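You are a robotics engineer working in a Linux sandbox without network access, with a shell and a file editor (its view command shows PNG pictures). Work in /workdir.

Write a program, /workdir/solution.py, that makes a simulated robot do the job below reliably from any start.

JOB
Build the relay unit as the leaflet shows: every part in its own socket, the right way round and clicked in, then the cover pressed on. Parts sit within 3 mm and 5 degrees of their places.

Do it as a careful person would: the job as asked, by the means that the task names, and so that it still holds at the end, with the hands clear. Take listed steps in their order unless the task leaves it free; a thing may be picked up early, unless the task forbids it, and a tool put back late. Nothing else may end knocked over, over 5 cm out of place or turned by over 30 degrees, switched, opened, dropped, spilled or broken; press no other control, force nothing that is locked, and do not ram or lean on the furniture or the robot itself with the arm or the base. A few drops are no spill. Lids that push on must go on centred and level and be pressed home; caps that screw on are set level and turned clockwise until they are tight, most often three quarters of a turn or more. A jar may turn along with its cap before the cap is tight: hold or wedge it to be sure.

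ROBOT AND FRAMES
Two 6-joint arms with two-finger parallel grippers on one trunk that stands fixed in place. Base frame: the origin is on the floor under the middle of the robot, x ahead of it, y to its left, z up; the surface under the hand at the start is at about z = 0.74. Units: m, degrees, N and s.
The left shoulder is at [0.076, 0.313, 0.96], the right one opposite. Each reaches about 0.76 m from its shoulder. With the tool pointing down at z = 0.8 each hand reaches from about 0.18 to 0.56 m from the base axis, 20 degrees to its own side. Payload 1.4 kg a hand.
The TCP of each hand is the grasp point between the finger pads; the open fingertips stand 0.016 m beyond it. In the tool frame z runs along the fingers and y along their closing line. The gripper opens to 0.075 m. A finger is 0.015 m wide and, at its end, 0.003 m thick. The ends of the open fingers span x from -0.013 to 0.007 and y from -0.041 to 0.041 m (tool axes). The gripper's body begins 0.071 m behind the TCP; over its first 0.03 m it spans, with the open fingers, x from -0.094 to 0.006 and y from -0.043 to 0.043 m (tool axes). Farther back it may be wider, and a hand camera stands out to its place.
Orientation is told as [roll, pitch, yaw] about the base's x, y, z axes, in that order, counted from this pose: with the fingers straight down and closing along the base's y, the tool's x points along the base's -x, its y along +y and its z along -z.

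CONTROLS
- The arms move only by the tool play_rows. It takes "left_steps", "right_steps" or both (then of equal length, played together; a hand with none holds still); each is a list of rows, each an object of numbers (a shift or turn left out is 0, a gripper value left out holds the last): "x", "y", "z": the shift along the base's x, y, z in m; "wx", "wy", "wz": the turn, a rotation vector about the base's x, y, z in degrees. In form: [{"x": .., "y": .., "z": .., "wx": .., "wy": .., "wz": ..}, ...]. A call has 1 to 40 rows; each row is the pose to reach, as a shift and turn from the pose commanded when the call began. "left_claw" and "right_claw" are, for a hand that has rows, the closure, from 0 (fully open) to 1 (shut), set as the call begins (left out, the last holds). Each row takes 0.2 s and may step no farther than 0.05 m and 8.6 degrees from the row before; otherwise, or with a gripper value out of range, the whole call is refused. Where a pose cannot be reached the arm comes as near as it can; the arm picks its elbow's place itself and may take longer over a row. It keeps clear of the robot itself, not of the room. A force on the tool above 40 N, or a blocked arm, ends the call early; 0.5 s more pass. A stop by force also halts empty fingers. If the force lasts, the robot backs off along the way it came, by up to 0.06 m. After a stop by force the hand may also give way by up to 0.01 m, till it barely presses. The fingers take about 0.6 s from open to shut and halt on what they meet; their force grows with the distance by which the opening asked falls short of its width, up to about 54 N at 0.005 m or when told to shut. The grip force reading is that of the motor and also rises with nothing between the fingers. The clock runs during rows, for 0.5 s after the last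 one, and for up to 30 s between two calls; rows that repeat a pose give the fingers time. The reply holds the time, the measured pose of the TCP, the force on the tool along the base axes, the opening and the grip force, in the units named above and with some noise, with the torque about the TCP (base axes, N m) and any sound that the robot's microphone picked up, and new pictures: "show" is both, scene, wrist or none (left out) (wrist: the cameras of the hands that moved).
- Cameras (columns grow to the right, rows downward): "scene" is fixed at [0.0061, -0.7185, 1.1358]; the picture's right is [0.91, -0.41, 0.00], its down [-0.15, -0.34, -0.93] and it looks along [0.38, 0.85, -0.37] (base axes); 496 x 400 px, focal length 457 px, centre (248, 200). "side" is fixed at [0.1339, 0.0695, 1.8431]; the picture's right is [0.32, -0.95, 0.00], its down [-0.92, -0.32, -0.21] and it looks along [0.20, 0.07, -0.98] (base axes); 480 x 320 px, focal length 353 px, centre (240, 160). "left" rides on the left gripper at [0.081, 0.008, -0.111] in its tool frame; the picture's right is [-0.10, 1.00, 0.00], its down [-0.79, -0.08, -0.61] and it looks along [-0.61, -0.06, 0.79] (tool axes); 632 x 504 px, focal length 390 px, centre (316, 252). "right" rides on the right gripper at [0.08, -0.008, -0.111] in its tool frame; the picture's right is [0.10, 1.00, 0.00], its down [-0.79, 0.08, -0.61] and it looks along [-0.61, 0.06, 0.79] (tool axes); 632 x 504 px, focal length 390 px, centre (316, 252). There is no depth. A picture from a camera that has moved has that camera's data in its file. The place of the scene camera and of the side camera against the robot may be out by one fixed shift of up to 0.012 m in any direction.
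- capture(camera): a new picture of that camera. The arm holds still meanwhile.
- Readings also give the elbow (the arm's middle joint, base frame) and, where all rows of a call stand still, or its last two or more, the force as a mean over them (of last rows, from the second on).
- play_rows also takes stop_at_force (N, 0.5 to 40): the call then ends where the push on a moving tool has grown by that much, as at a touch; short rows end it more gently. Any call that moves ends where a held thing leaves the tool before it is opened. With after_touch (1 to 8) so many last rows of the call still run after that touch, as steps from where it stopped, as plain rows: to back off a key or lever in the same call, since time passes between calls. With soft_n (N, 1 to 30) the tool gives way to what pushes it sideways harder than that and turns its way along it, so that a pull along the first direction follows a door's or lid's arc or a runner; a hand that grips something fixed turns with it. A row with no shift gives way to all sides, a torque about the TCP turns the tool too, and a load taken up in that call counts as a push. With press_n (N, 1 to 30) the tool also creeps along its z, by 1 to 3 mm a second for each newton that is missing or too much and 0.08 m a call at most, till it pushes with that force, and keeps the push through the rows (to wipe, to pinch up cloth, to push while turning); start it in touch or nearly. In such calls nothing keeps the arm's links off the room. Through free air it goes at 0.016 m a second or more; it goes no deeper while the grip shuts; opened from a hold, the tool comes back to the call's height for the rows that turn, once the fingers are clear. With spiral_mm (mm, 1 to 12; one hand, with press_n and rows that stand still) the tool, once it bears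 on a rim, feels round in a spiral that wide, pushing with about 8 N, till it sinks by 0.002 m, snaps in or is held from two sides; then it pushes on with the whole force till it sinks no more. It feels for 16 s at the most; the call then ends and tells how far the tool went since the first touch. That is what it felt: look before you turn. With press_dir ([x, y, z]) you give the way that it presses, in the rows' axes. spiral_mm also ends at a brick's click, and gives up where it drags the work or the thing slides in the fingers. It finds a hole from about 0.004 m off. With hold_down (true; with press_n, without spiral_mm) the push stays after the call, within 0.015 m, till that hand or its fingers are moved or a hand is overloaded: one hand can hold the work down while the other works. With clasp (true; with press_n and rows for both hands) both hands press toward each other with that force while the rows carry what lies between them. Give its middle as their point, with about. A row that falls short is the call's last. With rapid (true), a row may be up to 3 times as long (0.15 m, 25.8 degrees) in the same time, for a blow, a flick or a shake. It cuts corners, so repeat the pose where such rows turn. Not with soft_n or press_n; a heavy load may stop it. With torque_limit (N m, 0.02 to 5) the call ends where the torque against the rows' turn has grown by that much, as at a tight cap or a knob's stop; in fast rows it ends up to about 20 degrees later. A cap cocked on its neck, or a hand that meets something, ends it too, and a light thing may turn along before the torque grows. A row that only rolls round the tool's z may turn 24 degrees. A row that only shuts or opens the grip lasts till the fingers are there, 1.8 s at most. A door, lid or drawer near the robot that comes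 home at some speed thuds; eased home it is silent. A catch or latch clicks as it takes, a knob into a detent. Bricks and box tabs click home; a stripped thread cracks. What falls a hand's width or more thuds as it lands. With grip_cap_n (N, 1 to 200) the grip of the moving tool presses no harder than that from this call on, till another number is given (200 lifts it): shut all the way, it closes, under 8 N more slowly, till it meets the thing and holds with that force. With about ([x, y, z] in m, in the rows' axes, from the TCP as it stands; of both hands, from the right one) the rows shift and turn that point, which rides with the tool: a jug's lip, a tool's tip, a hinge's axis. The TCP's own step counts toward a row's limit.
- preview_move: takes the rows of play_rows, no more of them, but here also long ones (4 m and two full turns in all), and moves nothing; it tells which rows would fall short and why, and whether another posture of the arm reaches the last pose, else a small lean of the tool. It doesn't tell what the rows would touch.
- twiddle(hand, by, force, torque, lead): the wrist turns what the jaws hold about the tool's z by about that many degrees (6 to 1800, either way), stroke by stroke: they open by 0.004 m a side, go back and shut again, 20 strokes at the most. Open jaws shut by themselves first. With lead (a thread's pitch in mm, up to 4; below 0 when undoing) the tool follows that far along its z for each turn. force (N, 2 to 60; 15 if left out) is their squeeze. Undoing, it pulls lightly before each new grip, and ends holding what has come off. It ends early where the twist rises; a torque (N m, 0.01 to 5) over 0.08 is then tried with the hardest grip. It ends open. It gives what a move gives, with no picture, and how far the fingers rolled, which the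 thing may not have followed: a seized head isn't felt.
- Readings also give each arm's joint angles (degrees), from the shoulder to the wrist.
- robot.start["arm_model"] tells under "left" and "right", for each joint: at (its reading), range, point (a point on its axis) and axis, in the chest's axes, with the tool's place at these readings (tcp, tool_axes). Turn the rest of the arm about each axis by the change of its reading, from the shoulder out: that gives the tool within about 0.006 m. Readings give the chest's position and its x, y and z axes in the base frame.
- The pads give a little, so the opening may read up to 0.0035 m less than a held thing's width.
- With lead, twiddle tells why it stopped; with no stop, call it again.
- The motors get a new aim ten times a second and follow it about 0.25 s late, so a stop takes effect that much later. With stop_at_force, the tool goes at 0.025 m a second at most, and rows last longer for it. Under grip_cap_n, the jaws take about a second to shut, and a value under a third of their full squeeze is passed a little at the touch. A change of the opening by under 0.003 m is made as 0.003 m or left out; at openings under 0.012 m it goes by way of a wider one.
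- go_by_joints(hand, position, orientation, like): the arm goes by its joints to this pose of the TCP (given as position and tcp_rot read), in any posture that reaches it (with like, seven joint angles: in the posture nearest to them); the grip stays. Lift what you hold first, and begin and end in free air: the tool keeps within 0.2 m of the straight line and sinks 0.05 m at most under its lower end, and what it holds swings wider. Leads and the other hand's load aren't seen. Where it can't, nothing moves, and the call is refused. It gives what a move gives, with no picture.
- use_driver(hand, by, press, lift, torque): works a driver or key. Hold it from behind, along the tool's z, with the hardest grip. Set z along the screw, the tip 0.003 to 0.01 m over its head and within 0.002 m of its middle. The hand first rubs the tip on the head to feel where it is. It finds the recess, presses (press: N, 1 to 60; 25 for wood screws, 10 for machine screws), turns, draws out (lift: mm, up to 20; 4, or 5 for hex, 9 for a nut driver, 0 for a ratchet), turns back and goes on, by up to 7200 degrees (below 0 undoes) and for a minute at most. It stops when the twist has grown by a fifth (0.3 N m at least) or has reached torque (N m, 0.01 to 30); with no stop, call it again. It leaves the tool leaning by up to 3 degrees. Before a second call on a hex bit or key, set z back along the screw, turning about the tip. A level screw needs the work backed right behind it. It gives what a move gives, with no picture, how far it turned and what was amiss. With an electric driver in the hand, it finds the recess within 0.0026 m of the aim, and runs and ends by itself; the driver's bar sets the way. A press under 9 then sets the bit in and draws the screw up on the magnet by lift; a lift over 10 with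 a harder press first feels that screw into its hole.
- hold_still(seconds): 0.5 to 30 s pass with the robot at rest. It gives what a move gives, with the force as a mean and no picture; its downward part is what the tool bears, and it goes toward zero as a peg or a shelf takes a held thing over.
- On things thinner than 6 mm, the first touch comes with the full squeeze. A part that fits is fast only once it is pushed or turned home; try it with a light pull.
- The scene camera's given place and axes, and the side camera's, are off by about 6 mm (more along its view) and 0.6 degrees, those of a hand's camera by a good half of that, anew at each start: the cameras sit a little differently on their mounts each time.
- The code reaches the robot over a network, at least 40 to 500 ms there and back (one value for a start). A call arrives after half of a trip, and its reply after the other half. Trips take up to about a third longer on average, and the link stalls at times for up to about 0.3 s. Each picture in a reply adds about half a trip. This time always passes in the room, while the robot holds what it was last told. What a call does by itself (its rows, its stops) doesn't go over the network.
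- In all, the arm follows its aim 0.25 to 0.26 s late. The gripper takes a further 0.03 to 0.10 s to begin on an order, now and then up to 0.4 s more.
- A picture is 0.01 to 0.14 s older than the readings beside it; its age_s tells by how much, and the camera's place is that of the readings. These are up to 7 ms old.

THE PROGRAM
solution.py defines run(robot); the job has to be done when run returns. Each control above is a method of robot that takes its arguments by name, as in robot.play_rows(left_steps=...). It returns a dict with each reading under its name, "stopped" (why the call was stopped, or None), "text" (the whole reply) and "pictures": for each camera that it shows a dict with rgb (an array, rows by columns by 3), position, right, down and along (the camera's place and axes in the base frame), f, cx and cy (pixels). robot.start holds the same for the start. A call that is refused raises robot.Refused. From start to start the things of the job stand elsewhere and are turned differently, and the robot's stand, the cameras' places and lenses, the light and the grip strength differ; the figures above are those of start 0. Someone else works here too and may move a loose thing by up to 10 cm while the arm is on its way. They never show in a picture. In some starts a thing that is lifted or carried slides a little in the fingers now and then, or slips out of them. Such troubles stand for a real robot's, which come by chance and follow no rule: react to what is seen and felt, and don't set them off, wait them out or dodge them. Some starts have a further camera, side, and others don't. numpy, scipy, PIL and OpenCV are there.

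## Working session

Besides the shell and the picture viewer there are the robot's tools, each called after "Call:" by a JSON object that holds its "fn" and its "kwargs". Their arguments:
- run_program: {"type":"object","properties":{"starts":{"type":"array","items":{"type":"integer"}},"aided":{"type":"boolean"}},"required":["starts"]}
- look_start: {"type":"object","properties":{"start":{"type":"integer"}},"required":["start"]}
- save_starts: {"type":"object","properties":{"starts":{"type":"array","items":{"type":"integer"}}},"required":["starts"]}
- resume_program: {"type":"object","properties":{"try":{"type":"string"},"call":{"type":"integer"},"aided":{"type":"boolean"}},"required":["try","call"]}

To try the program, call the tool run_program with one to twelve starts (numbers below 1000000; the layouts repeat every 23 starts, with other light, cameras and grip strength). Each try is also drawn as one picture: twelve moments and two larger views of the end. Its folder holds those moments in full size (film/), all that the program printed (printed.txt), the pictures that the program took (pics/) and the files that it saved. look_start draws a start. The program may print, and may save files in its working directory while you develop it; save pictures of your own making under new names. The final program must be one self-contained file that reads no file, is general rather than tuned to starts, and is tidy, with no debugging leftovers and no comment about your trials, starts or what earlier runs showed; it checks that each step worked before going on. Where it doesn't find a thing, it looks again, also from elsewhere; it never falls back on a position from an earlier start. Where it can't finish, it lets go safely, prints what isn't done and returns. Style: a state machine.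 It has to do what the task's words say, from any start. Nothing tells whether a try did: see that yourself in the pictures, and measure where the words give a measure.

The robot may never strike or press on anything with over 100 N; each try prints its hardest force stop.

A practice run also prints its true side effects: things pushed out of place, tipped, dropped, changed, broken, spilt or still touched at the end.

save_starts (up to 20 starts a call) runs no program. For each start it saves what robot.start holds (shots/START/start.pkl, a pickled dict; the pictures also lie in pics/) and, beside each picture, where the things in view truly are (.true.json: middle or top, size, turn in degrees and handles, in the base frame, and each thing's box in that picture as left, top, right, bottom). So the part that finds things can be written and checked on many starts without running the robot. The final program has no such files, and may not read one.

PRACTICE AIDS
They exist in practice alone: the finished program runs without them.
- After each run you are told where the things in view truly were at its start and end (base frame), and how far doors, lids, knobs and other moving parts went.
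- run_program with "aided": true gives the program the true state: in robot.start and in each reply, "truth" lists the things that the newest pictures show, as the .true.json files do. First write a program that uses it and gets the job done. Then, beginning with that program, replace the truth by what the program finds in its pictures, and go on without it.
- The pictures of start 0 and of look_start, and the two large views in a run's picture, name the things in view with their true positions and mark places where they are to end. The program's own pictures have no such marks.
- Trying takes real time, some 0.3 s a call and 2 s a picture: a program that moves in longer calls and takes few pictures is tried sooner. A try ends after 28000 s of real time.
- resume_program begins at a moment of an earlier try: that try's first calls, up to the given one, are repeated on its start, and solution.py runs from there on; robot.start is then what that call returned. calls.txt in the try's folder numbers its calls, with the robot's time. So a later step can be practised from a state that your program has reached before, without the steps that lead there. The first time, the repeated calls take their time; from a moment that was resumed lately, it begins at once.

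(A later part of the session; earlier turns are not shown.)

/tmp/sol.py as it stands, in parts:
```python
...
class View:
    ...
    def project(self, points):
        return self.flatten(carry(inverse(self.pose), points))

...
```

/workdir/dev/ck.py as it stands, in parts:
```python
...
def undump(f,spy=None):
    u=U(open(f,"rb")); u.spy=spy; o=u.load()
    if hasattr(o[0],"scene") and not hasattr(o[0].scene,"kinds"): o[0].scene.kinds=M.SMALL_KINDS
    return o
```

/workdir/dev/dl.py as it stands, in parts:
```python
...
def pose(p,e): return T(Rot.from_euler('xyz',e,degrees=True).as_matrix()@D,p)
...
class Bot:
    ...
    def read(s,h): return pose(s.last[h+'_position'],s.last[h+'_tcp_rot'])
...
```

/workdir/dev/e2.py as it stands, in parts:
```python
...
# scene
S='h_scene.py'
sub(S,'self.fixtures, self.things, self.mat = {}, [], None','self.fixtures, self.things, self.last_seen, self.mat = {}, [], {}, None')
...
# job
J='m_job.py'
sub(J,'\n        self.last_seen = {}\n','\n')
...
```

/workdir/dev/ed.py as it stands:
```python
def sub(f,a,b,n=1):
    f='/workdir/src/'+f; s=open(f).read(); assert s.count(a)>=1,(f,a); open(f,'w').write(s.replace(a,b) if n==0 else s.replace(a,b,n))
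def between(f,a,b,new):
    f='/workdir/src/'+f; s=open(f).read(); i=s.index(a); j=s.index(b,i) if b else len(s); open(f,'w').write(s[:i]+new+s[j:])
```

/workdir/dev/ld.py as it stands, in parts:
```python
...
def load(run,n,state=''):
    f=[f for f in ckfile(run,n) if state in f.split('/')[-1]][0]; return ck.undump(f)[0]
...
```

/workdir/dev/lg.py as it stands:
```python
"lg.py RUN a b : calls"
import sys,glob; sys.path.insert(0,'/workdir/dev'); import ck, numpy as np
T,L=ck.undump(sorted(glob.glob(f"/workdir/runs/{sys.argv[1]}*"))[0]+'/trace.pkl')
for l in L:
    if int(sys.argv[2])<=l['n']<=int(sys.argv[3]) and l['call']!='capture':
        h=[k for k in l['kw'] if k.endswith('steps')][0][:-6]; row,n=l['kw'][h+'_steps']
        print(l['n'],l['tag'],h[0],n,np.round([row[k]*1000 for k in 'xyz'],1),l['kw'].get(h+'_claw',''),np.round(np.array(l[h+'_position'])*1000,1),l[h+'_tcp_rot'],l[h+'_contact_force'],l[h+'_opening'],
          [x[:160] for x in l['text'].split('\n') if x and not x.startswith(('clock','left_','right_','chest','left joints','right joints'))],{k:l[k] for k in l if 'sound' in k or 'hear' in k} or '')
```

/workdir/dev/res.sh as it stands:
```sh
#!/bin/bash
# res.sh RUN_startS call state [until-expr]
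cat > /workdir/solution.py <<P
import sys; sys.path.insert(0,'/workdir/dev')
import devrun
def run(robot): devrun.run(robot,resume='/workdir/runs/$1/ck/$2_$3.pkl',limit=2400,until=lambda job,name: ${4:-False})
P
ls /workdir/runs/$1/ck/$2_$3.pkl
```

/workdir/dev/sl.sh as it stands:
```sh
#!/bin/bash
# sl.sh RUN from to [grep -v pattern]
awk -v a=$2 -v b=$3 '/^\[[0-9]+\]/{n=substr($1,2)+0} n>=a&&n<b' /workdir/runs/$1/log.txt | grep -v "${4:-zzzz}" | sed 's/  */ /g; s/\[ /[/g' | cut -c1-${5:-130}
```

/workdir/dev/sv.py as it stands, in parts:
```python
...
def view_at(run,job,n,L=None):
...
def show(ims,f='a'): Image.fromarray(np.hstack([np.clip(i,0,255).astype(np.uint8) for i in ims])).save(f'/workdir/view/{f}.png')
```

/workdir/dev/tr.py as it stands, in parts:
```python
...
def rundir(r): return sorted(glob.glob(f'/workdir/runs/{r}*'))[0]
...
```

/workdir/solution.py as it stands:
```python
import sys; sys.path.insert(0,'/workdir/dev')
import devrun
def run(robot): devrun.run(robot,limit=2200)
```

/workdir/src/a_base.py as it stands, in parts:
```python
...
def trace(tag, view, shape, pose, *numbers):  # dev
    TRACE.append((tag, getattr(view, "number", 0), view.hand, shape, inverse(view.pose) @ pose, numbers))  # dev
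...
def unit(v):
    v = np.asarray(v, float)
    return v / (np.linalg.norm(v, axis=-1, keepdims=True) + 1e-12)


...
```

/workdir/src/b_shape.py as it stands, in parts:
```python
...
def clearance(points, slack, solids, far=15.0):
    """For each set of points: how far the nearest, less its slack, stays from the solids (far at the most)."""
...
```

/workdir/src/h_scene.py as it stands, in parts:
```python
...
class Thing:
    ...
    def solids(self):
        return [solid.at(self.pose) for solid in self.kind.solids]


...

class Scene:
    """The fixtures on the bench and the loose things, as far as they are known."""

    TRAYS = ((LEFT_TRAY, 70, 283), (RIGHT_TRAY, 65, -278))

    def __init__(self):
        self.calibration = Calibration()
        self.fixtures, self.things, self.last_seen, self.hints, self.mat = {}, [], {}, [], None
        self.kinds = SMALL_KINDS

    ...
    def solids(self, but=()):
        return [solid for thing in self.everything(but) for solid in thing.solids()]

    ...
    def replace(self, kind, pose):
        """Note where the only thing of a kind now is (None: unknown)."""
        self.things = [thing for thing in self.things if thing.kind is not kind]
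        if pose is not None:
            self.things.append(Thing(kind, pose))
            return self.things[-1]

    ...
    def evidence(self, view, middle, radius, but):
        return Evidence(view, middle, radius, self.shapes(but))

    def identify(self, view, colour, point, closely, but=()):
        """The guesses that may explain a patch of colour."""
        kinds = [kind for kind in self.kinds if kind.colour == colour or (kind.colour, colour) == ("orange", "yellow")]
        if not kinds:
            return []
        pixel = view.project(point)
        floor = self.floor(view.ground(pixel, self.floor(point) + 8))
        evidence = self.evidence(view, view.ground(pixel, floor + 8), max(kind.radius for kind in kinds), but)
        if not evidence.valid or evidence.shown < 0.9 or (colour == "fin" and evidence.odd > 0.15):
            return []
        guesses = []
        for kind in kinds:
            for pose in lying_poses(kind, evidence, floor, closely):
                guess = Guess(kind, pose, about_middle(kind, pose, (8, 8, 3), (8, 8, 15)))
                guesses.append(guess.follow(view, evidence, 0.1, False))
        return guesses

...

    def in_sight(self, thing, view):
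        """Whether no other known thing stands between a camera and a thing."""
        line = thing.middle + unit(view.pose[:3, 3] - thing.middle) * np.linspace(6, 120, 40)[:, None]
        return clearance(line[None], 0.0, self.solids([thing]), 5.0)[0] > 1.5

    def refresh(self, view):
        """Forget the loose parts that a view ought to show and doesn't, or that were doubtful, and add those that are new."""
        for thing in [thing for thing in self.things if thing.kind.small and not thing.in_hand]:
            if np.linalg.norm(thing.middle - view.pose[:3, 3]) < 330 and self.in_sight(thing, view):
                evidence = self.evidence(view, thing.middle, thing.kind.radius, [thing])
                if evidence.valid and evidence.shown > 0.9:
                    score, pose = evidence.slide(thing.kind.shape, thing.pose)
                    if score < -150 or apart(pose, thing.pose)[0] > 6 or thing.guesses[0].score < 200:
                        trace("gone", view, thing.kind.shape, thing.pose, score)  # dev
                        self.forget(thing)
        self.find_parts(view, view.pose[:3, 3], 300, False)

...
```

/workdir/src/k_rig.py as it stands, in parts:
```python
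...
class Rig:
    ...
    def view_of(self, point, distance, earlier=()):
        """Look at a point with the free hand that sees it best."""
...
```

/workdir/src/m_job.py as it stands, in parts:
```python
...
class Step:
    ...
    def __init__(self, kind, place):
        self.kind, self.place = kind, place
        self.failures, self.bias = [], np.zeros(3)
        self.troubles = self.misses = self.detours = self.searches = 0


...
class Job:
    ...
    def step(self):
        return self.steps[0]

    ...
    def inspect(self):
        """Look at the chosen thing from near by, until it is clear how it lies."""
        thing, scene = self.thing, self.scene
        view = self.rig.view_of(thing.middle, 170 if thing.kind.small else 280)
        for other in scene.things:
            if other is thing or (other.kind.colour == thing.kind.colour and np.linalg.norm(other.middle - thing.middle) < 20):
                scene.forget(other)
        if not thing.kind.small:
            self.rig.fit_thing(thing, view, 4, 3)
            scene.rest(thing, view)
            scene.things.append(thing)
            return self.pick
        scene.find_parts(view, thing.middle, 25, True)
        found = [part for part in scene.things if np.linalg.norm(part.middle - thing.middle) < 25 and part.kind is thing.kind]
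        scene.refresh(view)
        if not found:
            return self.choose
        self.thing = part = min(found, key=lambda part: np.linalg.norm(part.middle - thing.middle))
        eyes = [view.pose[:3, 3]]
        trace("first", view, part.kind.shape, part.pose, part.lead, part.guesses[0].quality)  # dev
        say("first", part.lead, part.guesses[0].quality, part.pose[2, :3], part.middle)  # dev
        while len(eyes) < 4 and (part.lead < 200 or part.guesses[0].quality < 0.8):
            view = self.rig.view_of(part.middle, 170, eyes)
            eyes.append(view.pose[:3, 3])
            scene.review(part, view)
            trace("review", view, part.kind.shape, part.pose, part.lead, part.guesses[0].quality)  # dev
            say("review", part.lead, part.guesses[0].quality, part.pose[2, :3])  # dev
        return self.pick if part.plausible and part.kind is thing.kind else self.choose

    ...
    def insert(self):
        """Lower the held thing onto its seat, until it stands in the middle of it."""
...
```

```bash
cd /workdir; cat > /tmp/a.py <<'E'
import sys; sys.path.insert(0,'/workdir/dev')
from sv import *
run='044_start209'
job=load(run,949,'search'); sc=job.scene
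L=ck.undump(tr.rundir(run)+'/trace.pkl')[1]
print([(t.kind.name,t.middle) for t in sc.things])
v=view_at(run,job,986,L)
print(v.project(np.array([322,-25,750.])), v.pose[:3,3])
show([v.smooth])
E
python /tmp/a.py; cat src/i_reach.py
```

```text
[('cover', array([302.5, -96.9, 781.9])), ('radio module', array([532. , 424.8, 756.7])), ('unit', array([432.5, 149.9, 779.6]))]
[502.5 335.3] [ 571.3 -260.8  920.3]
from h_scene import *

# ----------------------------------------------------------------------------- room to move

TIP = np.array([1.4, 0.0, 16.0])
BODY = [box(104, 116, -93, -59, -42), box(64, 64, -190, -93, -44), box(50, 56, -143, -93, 88), box(90, 26, -136, -112, 25)]
# Balls that stand for the limbs: number of the link, place in it, radius.
LIMBS = ([(1, (0, 0, z), 48) for z in (140, 200, 264)] + [(2, (-55, 0, z), 42) for z in (50, 110, 170)]
         + [(3, (0, 0, 0), 45), (4, (0, 0, 0), 42), (6, (-42, 0, -85), 70), (6, (88, 0, -118), 38)])
LIMB_RADII = np.array([radius for _, _, radius in LIMBS], float)
FOREARM = slice(3, 8)


def gripper_cloud():
    """Points on the gripper, the play that each needs, and the side of the finger that carries it (0: none)."""
    rows = []
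    for z in (16, 13, 9.5, 5.5, 1, -4, -10, -17, -25, -35, -47):
        front, back, inner, outer = (np.interp(-z, -FINGER[:, 0], column) for column in FINGER.T[1:])
        for x in np.linspace(back, front, min(6, math.ceil((front - back) / 4) + 1)):
            rows += [(x, side * y, z, 0.03 * (16 - z), side) for side in (-1, 1) for y in (inner, outer)]
    rows += [(*point, 3, 0) for solid in BODY for point in solid.skin(45)]
    rows = np.array(rows, np.float32)
    return rows[:, :3], rows[:, 3], rows[:, 4]


CLOUD, CLOUD_PLAY, CLOUD_SIDE = gripper_cloud()


def carry_all(poses, points):
    """carry for an array of poses."""
    poses = poses.astype(np.float32)
    return points.astype(np.float32) @ poses[:, :3, :3].transpose(0, 2, 1) + poses[:, None, :3, 3]


def inverses(poses):
    out = np.tile(np.eye(4), (len(poses), 1, 1))
    out[:, :3, :3] = poses[:, :3, :3].transpose(0, 2, 1)
    out[:, :3, 3:] = -out[:, :3, :3] @ poses[:, :3, 3:]
    return out


def moved(poses, offsets):
    out = poses.copy()
    out[..., :3, 3] += offsets
    return out


def gripper_points(poses, openings):
    spread = np.multiply.outer(np.broadcast_to(openings, len(poses)) / 2, CLOUD_SIDE).astype(np.float32)
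    return carry_all(poses, CLOUD) + spread[..., None] * poses[:, None, :3, 1].astype(np.float32)


def gripper_distance(points, openings):
    """A lower bound of the distance from the gripper, for sets of points in its frame."""
    x, y, z = np.ascontiguousarray(np.moveaxis(points, -1, 0))
    y, depth = np.abs(y), 16 - z
    across = y - np.reshape(openings, (-1, 1)).astype(np.float32) / 2
    back, outer = np.minimum(-3.2 - 0.89 * depth, 36.3 - 1.65 * depth), np.maximum(2.1 + 0.175 * depth, 0.42 * depth - 4.8)
    least = functools.reduce(np.maximum, (-depth, depth - 78, x - 8, (back - x) * 0.76, -across, across - outer))
    for solid in BODY:
        (left, _, low), (right, side, high) = solid.low.tolist(), solid.high.tolist()
        least = np.minimum(least, functools.reduce(np.maximum, (left - x, x - right, y - side, low - z, z - high)))
    return least


def limb_points(hand, joints):
    chain = links(hand, joints)
    return np.stack([chain[link][..., :3, :] @ (*place, 1) for link, place, _ in LIMBS], -2)


def strain(joints, care=1.0):
    """Cost of postures: none in the middle of the joints' ranges, infinite near their ends and with a straight elbow."""
    margins = np.minimum(joints - LOW_LIMIT, HIGH_LIMIT - joints)
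    possible = (margins.min(-1) > 3 * care) & (joints[..., 2] > 20 + 12 * care)
    margins[..., 2] = np.minimum(margins[..., 2], (joints[..., 2] - 26) * 0.55)
    margins[..., 4] = (margins[..., 4] - 6) * 0.6
    return np.where(possible, (np.maximum(20 - margins, 0) ** 2).sum(-1) / 100, np.inf)


def tight(room, least, care=1.0):
    """Cost of having little room."""
    return np.where(room >= least * care, (1.3 * least / np.maximum(room, least / 3)) ** 2, np.inf)


class Arm:
    """One arm: its readings, the pose that it aims at, its camera's mount and what it holds."""

    def __init__(self, name, calibration):
        self.name, self.calibration = name, calibration
        self.reading = self.aim = self.mount = None
        self.opening, self.shut, self.force, self.gain = OPEN, False, np.zeros(3), np.ones(3)
        self.held = self.grasp = None

    @property
    def tool(self):
        return self.calibration.true_pose(self.name, joints_for(self.name, self.reading))

    @property
    def home(self):
        return shift(280, SIDE[self.name] * 430, TABLE + 210) @ spin(2, SIDE[self.name] * 30) @ spin(1, 180)

    @property
    def emptied(self):
        """Whether the fingers have shut farther than the grasp allows."""
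        return self.opening < max(self.grasp.width - 4.5, 0.6)

    def joints(self, poses):
        return joints_for(self.name, inverse(self.calibration.foot_error(self.name)) @ poses)

    def poses(self, joints):
        return self.calibration.foot_error(self.name) @ links(self.name, joints)[-1]

    def angles(self, poses):
        """The joint angles as the motors count them; the elbow's is straighter by the reach that the drift costs."""
        joints = self.joints(moved(poses, -self.calibration.drift(self.name))) - self.calibration.errors[self.name][:6]
        loss = np.abs(self.calibration.outward_drift(self.name, joints[..., 0])) / (UPPER_ARM + FOREARM_LENGTH)
        span = np.minimum(np.cos(np.radians(joints[..., 2] - STRAIGHT) / 2) + loss, 1)
        joints[..., 2] = STRAIGHT + 2 * np.degrees(np.arccos(span))
        return joints

    def strain(self, poses, care=1.0):
        return strain(self.angles(poses), care)

    def within_reach(self, pose):
        """The pose, tipped about the fingertips as little as it takes to keep the joints off their ends."""
        x, y, _ = pose[:3, 3] - shoulder(self.name)
        foot = shift(*carry(pose, TIP)) @ spin(2, math.degrees(math.atan2(y, x)))
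        poses = foot @ spins(1, np.array(sorted(range(-24, 25, 2), key=abs))) @ inverse(foot) @ pose
        angles = self.angles(poses)
        margins = np.minimum(angles - LOW_LIMIT, HIGH_LIMIT - angles)[:, 2:4] - (14, 3)
        return poses[np.minimum(margins.min(1), 0).argmax()]

    def softness(self, poses):
        """How many mm the arm gives for each newton that pushes up on the fingertips."""
        chain, tips = links(self.name, self.joints(poses)), poses[:, :3, :3] @ TIP + poses[:, :3, 3]
        levers = [np.cross(link[:, :3, axis], tips - link[:, :3, 3])[:, 2] for link, (axis, _) in zip(chain, JOINT_AXES)]
        return (1 / JOINT_STIFFNESS) @ np.square(levers) / 1000

    def room(self, poses, openings, solids, far=15.0):
        """How far the gripper and the limbs stay from solids at each pose."""
        limbs = limb_points(self.name, self.joints(poses))[:, FOREARM]
        return np.minimum(clearance(gripper_points(poses, openings), CLOUD_PLAY, solids, far),
                          clearance(limbs, LIMB_RADII[FOREARM], solids, far))

    def load_room(self, poses, solids, far=15.0):
        """The same for the thing that is held."""
        if self.held is None:
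            return np.full(len(poses), far)
        return clearance(carry_all(poses @ inverse(self.grasp.pose), self.held.kind.skin), 0.0, solids, far)

    def room_to(self, other, poses):
        """How far it stays from the other arm."""
        points = gripper_points(inverse(other.tool) @ poses, self.opening)
        grippers = (gripper_distance(points, other.opening) - CLOUD_PLAY).min(1)
        return np.minimum(grippers, limb_room(self, poses, other, other.tool[None]))

    def roomy_poses(self, pose, solids):
        """A few poses near a cramped one that have room round them."""
        steps = np.array([(*step, 0, 0) for step in itertools.product((0, -9, 9, -20, 20), repeat=4)])
        poses = self.poses(self.joints(pose) + steps[np.argsort(np.linalg.norm(steps, axis=1), kind="stable")])
        room = np.minimum(self.room(poses, self.opening, solids, 30), self.load_room(poses, solids, 30))
        return poses[(room > 20) & np.isfinite(self.strain(poses))][:15:3]

    def courses(self, start, goal):
        """Ways by the joints from one pose to another, raised more and more, as functions of the share done."""
        first, last = self.joints(start), self.joints(goal)

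        def course(lift, back, shares):
            poses = self.poses(first + shares[:, None] * (last - first))
            inward = unit((shoulder(self.name) - poses[:, :3, 3]) * (1, 1, 0))
            rise = lift * np.sin(math.pi / 2 * np.minimum(1, 4 * np.minimum(shares, 1 - shares)))
            return moved(poses, rise[:, None] * (UP + back * inward))

        return [functools.partial(course, 0, 0)] + [
            functools.partial(course, lift, back) for lift in (30, 70, 120) for back in (0, 0.5, 1.2)]

    def way(self, start, goal, groups, other, wanted):
        """Poses along a way that keeps the wanted room to each group of solids, except near its ends; or None.

        The first group is the trunk, which counts less strictly since the arm keeps clear of it by itself.
        """
        shares, slack = np.linspace(0, 1, 61), np.array([[9.0]] + [[1.5]] * len(groups))
        for course in self.courses(start, goal):
            poses = course(shares)
            room = np.array([np.minimum(self.room(poses, self.opening, solids, 30), self.load_room(poses, solids, 30))
                             for solids in groups] + [self.room_to(other, poses)])
            gone, left = (np.linalg.norm(poses[:, :3, 3] - pose[:3, 3], axis=1) for pose in (start, goal))
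            first, last = np.minimum(room[:, :1], wanted) - slack, np.minimum(room[:, -1:], wanted) - slack
            needed = np.minimum(wanted, np.minimum(first + gone * wanted / 150, last + left * wanted / 150))
            joints = self.angles(poses)
            low, high = np.min([LOW_LIMIT + 3, *joints[[0, -1]]], 0), np.max([HIGH_LIMIT - 3, *joints[[0, -1]]], 0)
            straightest = min(STRAIGHT + 1, *joints[[0, -1], 2] - 1)
            if (room >= needed).all() and (joints > low - 1).all() and (joints < high + 1).all() and joints[:, 2].min() > straightest:
                steps = np.array([apart(a, b) for a, b in zip(poses, poses[1:])]) / (34, 6.5)
                effort = np.r_[0, np.cumsum(np.maximum(steps.max(1), np.abs(np.diff(joints, axis=0)).max(1) / 9) + 1e-6)]
                marks = np.linspace(0, effort[-1], math.ceil(effort[-1]) + 1)[1:]
                return list(course(np.interp(marks, effort, shares)))
        return None

    def viewpoints(self, point, distance, solids, earlier):
        """Tool poses from which the camera sees a point beyond the fingers, and their costs.

        Views from the earlier camera places cost more.
        """
        x, y, _ = point - shoulder(self.name)
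        grid = np.array(list(itertools.product(range(-60, 61, 20), range(-30, 41, 10), range(-90, 91, 30), (1, 1.25, 1.6))))
        turns = spins(2, grid[:, 0]) @ spins(1, 180 - grid[:, 1]) @ spins(2, grid[:, 0] + grid[:, 2])
        turns = spin(2, math.degrees(math.atan2(y, x))) @ turns
        camera = inverse(self.mount)
        ray = camera[:3, :3] @ unit((0, -0.31, 1))
        sight = turns[:, :3, :3] @ ray
        eyes = point - sight * distance * grid[:, 3:]
        poses = moved(turns, eyes - turns[:, :3, :3] @ camera[:3, 3])
        costs = self.strain(poses) + 5 * (grid[:, 3] - 1) + 12 * (sight[:, 2] + 0.88) ** 2 + (grid[:, 2] / 150) ** 2
        for eye in earlier:
            costs += 5 * np.exp(-(np.linalg.norm(sight - unit(point - eye), axis=1) / 0.45) ** 2)
        good = np.nonzero(np.isfinite(costs))[0]
        lines = point - sight[good, None] * np.linspace(12, 150, 30)[:, None]
        blocked = clearance(lines, 0.0, [solid for solid in solids if solid.distance(point[None])[0] > 3], 8.0) < 2
        return poses[good], costs[good] + 4 * blocked + tight(self.room(poses[good], self.opening, solids, 30), 14)


def limb_room(arm, poses, other, other_poses):
    """How far the limbs of two arms stay from each other and from the other gripper."""
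    own, theirs = limb_points(arm.name, arm.joints(poses)), limb_points(other.name, other.joints(other_poses))
    gaps = np.linalg.norm(own[:, :, None] - theirs[:, None], axis=3) - LIMB_RADII - LIMB_RADII[:, None]
    gaps[:, -2:, -2:] = np.inf
    return gaps.min((1, 2)) - 15
```

View /workdir/view/a.png

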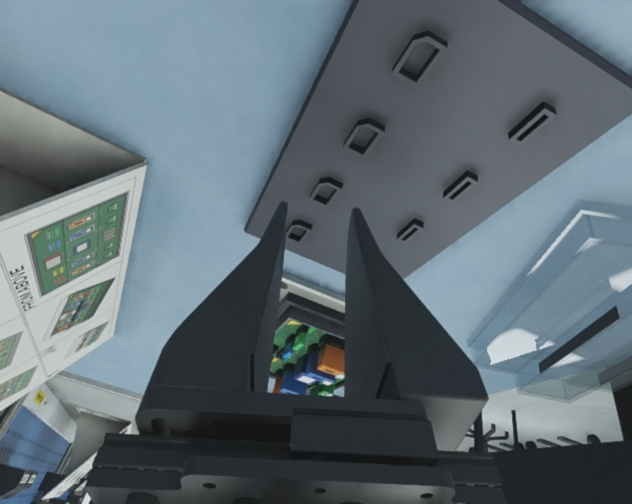

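```bash
cd /workdir/dev; cat > /tmp/e.py <<'E'
from ed import *
sub('h_scene.py','''        if not evidence.valid or evidence.shown < 0.9 or (colour == "fin" and evidence.odd > 0.15):
            return []
''','''        if not evidence.valid or evidence.shown < 0.9:
            return []
        glaring = [solid for thing in self.things if thing.kind is COVER for solid in thing.solids()]
        if colour == "fin" and (evidence.odd > 0.35 or not in_sight(point, view, glaring)):
            return []
''')
between('h_scene.py','    def in_sight(self, thing, view):','    def refresh(self, view):','')
sub('h_scene.py','self.in_sight(thing, view)','in_sight(thing.middle, view, self.solids([thing]))')
sub('h_scene.py','''class Scene:
''','''def in_sight(point, view, solids):
    """Whether none of some solids stands between a camera and a point."""
    line = point + unit(view.pose[:3, 3] - point) * np.linspace(6, 120, 40)[:, None]
    return clearance(line[None], 0.0, solids, 5.0)[0] > 1.5


class Scene:
''')
sub('m_job.py','self.failures, self.bias = [], np.zeros(3)','self.failures, self.poor_eyes, self.bias = [], [], np.zeros(3)')
sub('m_job.py','view = self.rig.view_of(thing.middle, 170 if thing.kind.small else 280)','view = self.rig.view_of(thing.middle, 170 if thing.kind.small else 280, self.step.poor_eyes[-3:])')
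sub('m_job.py','''        if not found:
            return self.choose
''','''        if not found:
            self.step.poor_eyes.append(view.pose[:3, 3])
            return self.choose
''')
E
cat ed.py; PYTHONPATH=. python /tmp/e.py; cd ..; grep -n "def clearance" -A22 src/b_shape.py; grep -n "def refresh" -B6 -A3 src/h_scene.py; cat dev/devrun.py | head -80
```

```text
def sub(f,a,b,n=1):
    f='/workdir/src/'+f; s=open(f).read(); assert s.count(a)>=1,(f,a); open(f,'w').write(s.replace(a,b) if n==0 else s.replace(a,b,n))
def between(f,a,b,new):
    f='/workdir/src/'+f; s=open(f).read(); i=s.index(a); j=s.index(b,i) if b else len(s); open(f,'w').write(s[:i]+new+s[j:])
139:def clearance(points, slack, solids, far=15.0):
140-    """For each set of points: how far the nearest, less its slack, stays from the solids (far at the most)."""
141-    count, size = points.shape[:2]
142-    flat, slack = points.reshape(-1, 3), np.broadcast_to(slack, (count, size)).ravel()
143-    least = np.full(count, far)
144-    lows, highs = np.ascontiguousarray(flat.T - (slack + far)), np.ascontiguousarray(flat.T + (slack + far))
145-    low, high = lows.min(1, initial=1e9), highs.max(1, initial=-1e9)
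146-    for solid in solids:
147-        if (solid.low < high).all() and (solid.high > low).all():
148-            near = np.nonzero((lows[0] < solid.high[0]) & (highs[0] > solid.low[0]) & (lows[2] < solid.high[2]))[0]
149-            near = near[(lows[1, near] < solid.high[1]) & (highs[1, near] > solid.low[1])]
150-            np.minimum.at(least, near // size, solid.distance(flat[near]) - slack[near])
151-    return least
314-                fresh = self.identify(view, part.kind.colour, middle, True, [part])
315-                for guess in fresh:
316-                    guess.score += earlier - 60
317-                part.settle(part.guesses + fresh)
318-            self.rest(part, view)
319-
320:    def refresh(self, view):
321-        """Forget the loose parts that a view ought to show and doesn't, or that were doubtful, and add those that are new."""
322-        for thing in [thing for thing in self.things if thing.kind.small and not thing.in_hand]:
323-            if np.linalg.norm(thing.middle - view.pose[:3, 3]) < 330 and in_sight(thing.middle, view, self.solids([thing])):
"dev runner with checkpoints"
import sys; sys.path.insert(0,'/workdir/src'); sys.path.insert(0,'/workdir/dev')
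from m_job import *
import ck,time,traceback,a_base,collections
np.set_printoptions(precision=1,suppress=True,linewidth=170)
def run(robot,resume=None,until=None,hook=None,patient=True,limit=2500):
    spy=ck.Spy(robot); t0=time.time(); troubles=[]
    if resume:
        job,name,spy.n=ck.undump(resume,spy); state=getattr(job,name)
    else: job=Job(spy); state=job.survey
    def log(*a): print(*a,file=open('log.txt','a'))
    try:
        if hook: state=hook(job) or state
        while state and spy.n<limit and job.patience>-20:
            ck.dump((job,state.__name__,spy.n),f'ck/{spy.n}_{state.__name__}.pkl')
            if until and until(job,state.__name__): break
            spy.tag=state.__name__; job.patience-=1
            log(f'[{spy.n}] {time.time()-t0:.0f}s',state.__name__,job.step.kind.name if job.steps else '')
            try: state=state()
            except (Trouble,ValueError) as trouble:
                log('TROUBLE',spy.n,spy.tag,trouble); troubles.append(spy.n)
                if isinstance(trouble,ValueError): log(traceback.format_exc())
                if not patient or len(troubles)>25: break
                state=job.recover
    except Exception: log(traceback.format_exc()); print(traceback.format_exc()[-300:])
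    finally:
        ck.dump((a_base.TRACE,spy.log),'trace.pkl'); print('calls',spy.n,'troubles',len(troubles),'left',len(job.steps),'%.0fs'%(time.time()-t0))
```

```bash
cd /workdir; dev/res.sh 044_start209 949 choose; dev/sl.sh 044_start225 120 235 'close in|held|meet|thing' 170 | head -90
```

```text
/workdir/runs/044_start209/ck/949_choose.pkl
[122] 176s push orange relay
 held 0.84 [0. -0. -0. 0. -0.1 -0. ]
 thing board 0.78 [0.2 -0.7 -0.7 -0.2 -0.1 0.1]
 leant [-0.4 -0. 4.4 0.2 0.4 -0.2] [0.4 0.8 10.6]
 pushed 17 [0.5 0.3 16.8] 1
[125] 179s release orange relay
[128] 181s choose blue relay
[128] 187s inspect blue relay
 first 261.05 0.89 [1. 0. -0.] [522.6 199.5 754.3]
[131] 196s pick blue relay
 plan left hand over 3.43 tilt 15.00 grasp 0.31 29.30 0.00
 thing blue relay 0.90 [1.2 2. -0.6 0.4 -0.3 -0.1]
 thing blue relay 0.90 [0.6 0.2 1.2 -0. -0.3 -0.1]
 close in 14 [-0.1 0.7 -2.7] 0.76 0.32
 down [0.6 0.2 0.3] 0.00
 gripped 28.00 of 29.30 off [-0.6 0.1 -0.1 0.1 -0.2 -0.2]
[139] 205s hold blue relay
 held 0.85 [-0.4 -0. 0.5 0.2 -0. -0.2]
 plan left hand over 2.78 0.32
[140] 206s hand_over blue relay
TROUBLE 143 hand_over the right arm was stopped: out of reach
[143] 209s recover blue relay
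[143] 209s hold blue relay
 held 0.89 [-0.2 -0. 0.3 -0.1 -0.1 -0. ]
 plan left hand over 2.79 0.32
[144] 210s hand_over blue relay
TROUBLE 148 hand_over the right arm was stopped: out of reach
[148] 212s recover blue relay
[148] 212s hold blue relay
 held 0.89 [-0.1 -0. 0.1 0. -0.1 0. ]
 plan left hand over 2.78 0.32
[149] 213s hand_over blue relay
 meet r False 291 0.72 [-1.5 -1.2 -1.4]
 meet l False 44 0.83 [0.7 0.4 0.1]
 meet l True 361 0.89 [0. 0. -0.2]
 meet r True 202 0.90 [-0.4 -0.1 0.4]
 meet r False 308 0.72 [-1. 1.3 0.6]
 meet l False 90 0.89 [-0. 0.1 -1.7]
 meet l True 311 0.88 [0. -0.1 0.6]
 meet r True 222 0.88 [-0.1 0. 0.3]
 close in 22 [0.7 4. 2.9] 4.88 0.59
 meet r False 313 0.73 [0.4 0.1 -0.1]
 meet l False 85 0.87 [0.2 0.5 -3.2]
 meet l True 261 0.87 [-0. -0. 0.7]
 meet r True 245 0.90 [-0.2 -0. 0.8]
 close in 22 [0.5 0.6 0.7] 0.97 0.14
 meet r False 343 0.74 [-0.1 -0.3 0. ]
 meet l False 142 0.71 [-0.6 0.4 -1.3]
 meet l True 88 0.80 [0. 0.1 1.2]
 meet r True 275 0.82 [-0. 0.1 0.7]
 close in 0 [-0.6 -1. -2.2] 2.45 0.44
 meet r False 333 0.72 [0.1 0.1 -0.6]
 meet l False 151 0.78 [0.2 0.3 5. ]
 meet l True 112 0.80 [-0. 0.2 0.7]
 meet r True 271 0.84 [-0.1 0.1 1.4]
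 close in 0 [-0.1 0.2 1.2] 1.02 0.18
 gripped 12.30 of 13.10 off [0.1 1. 0.6 -0. -0.1 0.1]
[171] 231s hold blue relay
 held 0.85 [1. 0. -1.1 -0.2 -0.3 -0.1]
 plan right insert 0.33 0.32
[172] 232s insert blue relay
 held 0.83 [0.1 -0.1 -0.2 -0. -0.5 0. ]
 thing unit 0.81 [-0.1 1. 1.8 0.4 0.3 -0.1]
 held 0.84 [0. -0. -0.1 -0.1 0.1 0.1]
 thing unit 0.80 [-0.4 -0.5 -0.1 0.1 0.1 0.1]
 close in 12.90 [-0.9 -0.9 -2.2] 1.25 0.33
 held 0.83 [0. 0. -0.1 0.1 0.1 -0. ]
 thing unit 0.79 [0.1 0.1 0.1 -0. 0. 0. ]
 close in 12.90 [-0.2 0.8 1.3] 0.79 0.37
 held 0.83 [0.1 0. -0.1 0.2 -0. -0.1]
 thing unit 0.80 [-0.6 -0.6 -0.1 -0.1 -0.1 0.1]
 close in 12.90 [-0.2 0.9 -2.3] 0.88 0.46
 held 0.83 [0.1 -0. -0.1 -0.1 0.1 0.1]
 thing unit 0.80 [-0.1 -0.1 -0.3 0.1 0. -0. ]
 close in 12.90 [-0.8 0.9 0.7] 1.24 0.17
 held 0.83 [-0. 0. -0. 0. -0. -0.1]
 thing unit 0.80 [0.2 0.2 0.4 0. 0.1 -0. ]
 close in 12.90 [-1. 0. -1.2] 1.04 0.10
 held 0.84 [-0.1 -0. 0.1 -0.2 0. 0.1]
 thing unit 0.79 [-0.5 -0.3 -0.8 -0.1 0. 0.1]
 lowered [-0.1 0.4 5.8 0.2 0. 0.2] 0.42 [-0.3 0.2 4.6] 0
[186] 245s push blue relay
 held 0.84 [-0. -0. 0.1 0. 0. 0. ]
 thing unit 0.78 [0.5 -1. -1.1 -0.3 -0.1 -0. ]
 leant [-0.1 0.3 5. 0.3 0.1 0.3] [1.8 1.5 10. ]
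 pushed 17 [-0.3 0.1 16.6] 1
[189] 248s release blue relay
[192] 250s choose blue relay
[192] 250s inspect blue relay
 first 648.94 0.89 [1. -0. 0.] [540.7 138.3 754.4]
```

Call:
{"fn": "resume_program", "kwargs": {"try": "044_start209", "call": 949, "aided": true}}

```text
start 209: the program ran to its end; ended at 1652 s after 18 calls; force stops 0; side effects: none; picture: runs/045_start209/film.png
truly, at the start (base frame, m): relay board middle [0.333, 0.42, 0.769], turned -90.0 degrees; orange relay middle [0.518, 0.523, 0.751], turned 92.0 degrees; red fuse middle [0.567, 0.082, 0.742], turned 32.0 degrees; terminal block middle [0.652, -0.08, 0.747], turned 103.0 degrees; blue relay middle [0.651, 0.423, 0.746], turned 74.0 degrees; yellow fuse middle [0.366, -0.273, 0.742], turned 170.0 degrees; terminal block middle [0.5, -0.023, 0.755], turned -83.0 degrees; blue relay middle [0.524, 0.305, 0.754], turned -138.0 degrees; blue fuse middle [0.687, -0.121, 0.742], turned 172.0 degrees; terminal block middle [0.541, -0.211, 0.755], turned -113.0 degrees; orange relay middle [0.437, 0.457, 0.754], turned 169.0 degrees; green fuse middle [0.329, 0.166, 0.742], turned 46.0 degrees; terminal block middle [0.6, 0.009, 0.747], turned -125.0 degrees; radio module middle [0.534, 0.425, 0.756], turned 0.0 degrees; heat sink middle [0.233, 0.288, 0.75], turned 165.0 degrees; clear cover middle [0.304, -0.095, 0.763], turned -67.0 degrees
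truly, at the end (base frame, m): relay board middle [0.433, 0.15, 0.775], turned -90.0 degrees; orange relay middle [0.433, 0.078, 0.78], turned -90.0 degrees; red fuse middle [0.471, 0.222, 0.775], turned -90.0 degrees; terminal block middle [0.391, 0.078, 0.775], turned -90.0 degrees; blue relay middle [0.433, 0.109, 0.78], turned -90.0 degrees; yellow fuse middle [0.471, 0.191, 0.775], turned 90.0 degrees; terminal block middle [0.39, 0.222, 0.775], turned -90.0 degrees; blue relay middle [0.432, 0.191, 0.78], turned -90.0 degrees; blue fuse middle [0.472, 0.109, 0.775], turned 90.0 degrees; terminal block middle [0.39, 0.191, 0.775], turned -91.0 degrees; orange relay middle [0.432, 0.222, 0.78], turned -90.0 degrees; green fuse middle [0.472, 0.078, 0.775], turned 90.0 degrees; terminal block middle [0.391, 0.109, 0.775], turned -90.0 degrees; radio module middle [0.534, 0.425, 0.756], turned 0.0 degrees; heat sink middle [0.233, 0.288, 0.75], turned 165.0 degrees; clear cover middle [0.304, -0.095, 0.763], turned -67.0 degrees
orkdir/src/m_job.py", line 134, in inspect
    view = self.rig.view_of(thing.middle, 170 if thing.kind.small else 280, self.step.poor_eyes[-3:])
                                                                            ^^^^^^^^^^^^^^^^^^^
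AttributeError: 'Step' object has no attribute 'poor_eyes'

calls 967 troubles 0 left 3 45s
```

```bash
cd /workdir; python - <<'E'
s=open('dev/devrun.py').read()
s=s.replace("state=getattr(job,name)\n","state=getattr(job,name)\n        for st in job.steps: st.__dict__.setdefault('poor_eyes',[])\n",1)
open('dev/devrun.py','w').write(s)
E
python dev/lg.py 044_start225 139 150; python dev/lg.py 044_start225 205 222
```

```text
139 pick l 6 [-3.3 -1.2 29.8]  [516.4 203.2 789.2] [-0.6, -13.0, 18.6] [-6.1, 2.3, -0.8] 0.028 [] 
141 hand_over l 9 [-112.6 -193.6   91. ]  [407.7   8.7 883. ] [-18.9, 18.9, 37.4] [1.6, -1.1, 0.3] 0.028 [] 
142 hand_over r 1 [0. 0. 0.] 0.7053333333333334 [ 279.4 -432.6  950.5] [-2.9, -1.1, -29.2] [1.3, -1.1, -1.7] 0.022 [] 
143 hand_over r 39 [ 87.7 398.1 -36.8]  [ 279.  -431.4 1036.6] [-2.9, -1.1, -29.2] [-4.1, 3.2, -4.4] 0.022 ['right hand out of reach, approached as far as the arm can: row 3 (row 3: joint 4 at its end (1 is at the shoulder); short by 0.005 m and 0.0 degrees)'] 
145 hand_over r 4 [ -2.2  -1.5 -86.2]  [ 276.9 -433.1  948.7] [-2.9, -1.0, -29.1] [1.7, -0.3, 0.6] 0.022 [] 
146 hand_over l 2 [-1.5  0.2 -0.2]  [405.    9.9 881.1] [-18.9, 19.1, 37.2] [2.3, -0.5, 0.0] 0.028 [] 
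147 hand_over r 1 [0. 0. 0.] 0.7053333333333334 [ 276.9 -433.1  948.7] [-2.9, -1.0, -29.1] [1.7, -0.4, 0.2] 0.022 [] 
148 hand_over r 39 [ 86.8 399.8 -37.3]  [ 274.1 -430.2 1035.9] [-2.9, -0.8, -29.2] [-2.8, 1.9, -3.3] 0.022 ['right hand out of reach, approached as far as the arm can: row 3 (row 3: joint 4 at its end (1 is at the shoulder); short by 0.004 m and 0.0 degrees)'] 
150 hand_over r 4 [  2.7  -2.7 -85.5]  [ 278.6 -432.4  951. ] [-2.9, -1.3, -29.4] [1.1, 0.1, 1.8] 0.022 [] 
205 pick l 6 [-3.5 -0.2 29.6]  [537.9 144.  786.3] [-1.1, -12.5, 1.5] [-0.1, 0.6, -0.4] 0.028 [] 
207 hand_over l 10 [-132.2 -134.3   90.9]  [407.1  11.4 882.5] [-18.6, 19.1, 37.4] [1.3, 0.9, -0.6] 0.028 [] 
208 hand_over r 1 [0. 0. 0.] 0.7053333333333334 [ 279.  -431.6  948.4] [-2.7, -1.1, -29.2] [0.7, -1.0, 0.4] 0.022 [] 
209 hand_over r 36 [ 81.8 397.2 -30.3]  [ 277.7 -429.9 1035.8] [-2.7, -1.3, -29.2] [-2.8, 1.5, -3.0] 0.022 ['right hand out of reach, approached as far as the arm can: row 3 (row 3: joint 4 at its end (1 is at the shoulder); short by 0.005 m and 0.0 degrees)'] 
211 hand_over r 4 [ -0.9  -3.  -85.4]  [ 276.5 -432.   953.4] [-2.7, -0.6, -29.1] [1.4, -0.1, 1.2] 0.022 [] 
212 hand_over l 2 [-0.4 -1.3 -1.2]  [407.9  10.2 882. ] [-19.1, 19.0, 37.3] [1.7, -0.7, -0.3] 0.028 [] 
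213 hand_over r 1 [0. 0. 0.] 0.7053333333333334 [ 276.4 -432.   953.4] [-2.7, -0.6, -29.1] [1.7, 0.0, 0.2] 0.022 [] 
214 hand_over r 36 [ 84.1 396.1 -33.6]  [ 276.3 -431.3 1035. ] [-2.8, -0.8, -28.9] [0.8, -1.6, 1.8] 0.022 ['right hand out of reach, approached as far as the arm can: row 3 (row 3: joint 4 at its end (1 is at the shoulder); short by 0.007 m and 0.0 degrees)'] 
216 hand_over r 4 [  0.5  -1.6 -84.6]  [ 279.1 -436.2  953.7] [-2.8, -1.1, -29.4] [0.9, 0.2, 0.9] 0.022 [] 
217 hand_over l 2 [-0.9 -0.6 -0.9]  [406.3   9.4 879.8] [-19.3, 19.1, 36.9] [1.1, 0.0, 0.0] 0.028 [] 
218 hand_over r 1 [0. 0. 0.] 0.7053333333333334 [ 278.5 -436.1  952.7] [-2.8, -0.9, -29.5] [-0.1, -0.2, 0.0] 0.022 [] 
219 hand_over r 36 [ 80.5 398.2 -35.9]  [ 277.6 -433.7 1033.9] [-2.7, -0.5, -29.7] [-3.0, 1.3, -2.7] 0.022 ['right hand out of reach, approached as far as the arm can: row 3 (row 3: joint 4 at its end (1 is at the shoulder); short by 0.005 m and 0.0 degrees)'] 
220 put_aside r 4 [ -0.8   0.8 -83.5]  [ 279.  -435.9  950.4] [-2.7, -1.1, -29.7] [1.0, -1.0, 1.0] 0.022 [] 
221 put_aside l 15 [-126.1   38.3  -63.6]  [281.3  46.6 815.6] [-2.2, 1.5, -47.1] [4.4, -5.0, -2.3] 0.028 [] 
222 put_aside l 14 [ -1.   -0.  -60.4]  [280.   45.2 761.7] [-1.9, 0.9, -47.3] [-1.3, 0.3, 2.8] 0.028 [] 
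```

Call:
{"fn": "resume_program", "kwargs": {"try": "044_start209", "call": 949, "aided": true}}

```text
start 209: the program ran to its end; ended at 2052 s after 215 calls; force stops 0; side effects: none; picture: runs/046_start209/film.png
truly, at the start (base frame, m): relay board middle [0.333, 0.42, 0.769], turned -90.0 degrees; orange relay middle [0.518, 0.523, 0.751], turned 92.0 degrees; red fuse middle [0.567, 0.082, 0.742], turned 32.0 degrees; terminal block middle [0.652, -0.08, 0.747], turned 103.0 degrees; blue relay middle [0.651, 0.423, 0.746], turned 74.0 degrees; yellow fuse middle [0.366, -0.273, 0.742], turned 170.0 degrees; terminal block middle [0.5, -0.023, 0.755], turned -83.0 degrees; blue relay middle [0.524, 0.305, 0.754], turned -138.0 degrees; blue fuse middle [0.687, -0.121, 0.742], turned 172.0 degrees; terminal block middle [0.541, -0.211, 0.755], turned -113.0 degrees; orange relay middle [0.437, 0.457, 0.754], turned 169.0 degrees; green fuse middle [0.329, 0.166, 0.742], turned 46.0 degrees; terminal block middle [0.6, 0.009, 0.747], turned -125.0 degrees; radio module middle [0.534, 0.425, 0.756], turned 0.0 degrees; heat sink middle [0.233, 0.288, 0.75], turned 165.0 degrees; clear cover middle [0.304, -0.095, 0.763], turned -67.0 degrees
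truly, at the end (base frame, m): relay board middle [0.433, 0.151, 0.775], turned -90.0 degrees; orange relay middle [0.433, 0.079, 0.78], turned -90.0 degrees; red fuse middle [0.472, 0.223, 0.775], turned -90.0 degrees; terminal block middle [0.391, 0.079, 0.775], turned -90.0 degrees; blue relay middle [0.433, 0.11, 0.78], turned -90.0 degrees; yellow fuse middle [0.472, 0.192, 0.775], turned 90.0 degrees; terminal block middle [0.391, 0.223, 0.775], turned -90.0 degrees; blue relay middle [0.433, 0.192, 0.78], turned -90.0 degrees; terminal block middle [0.391, 0.192, 0.775], turned -91.0 degrees; orange relay middle [0.433, 0.223, 0.78], turned -90.0 degrees; green fuse middle [0.472, 0.079, 0.775], turned 90.0 degrees; terminal block middle [0.391, 0.11, 0.775], turned -90.0 degrees; radio module middle [0.472, 0.151, 0.773], turned -90.0 degrees; heat sink middle [0.392, 0.151, 0.775], turned 90.0 degrees; clear cover middle [0.433, 0.15, 0.787], turned -90.0 degrees; board rest middle [0.333, 0.42, 0.748], turned -90.0 degrees
calls 1164 troubles 1 left 0 210s
```

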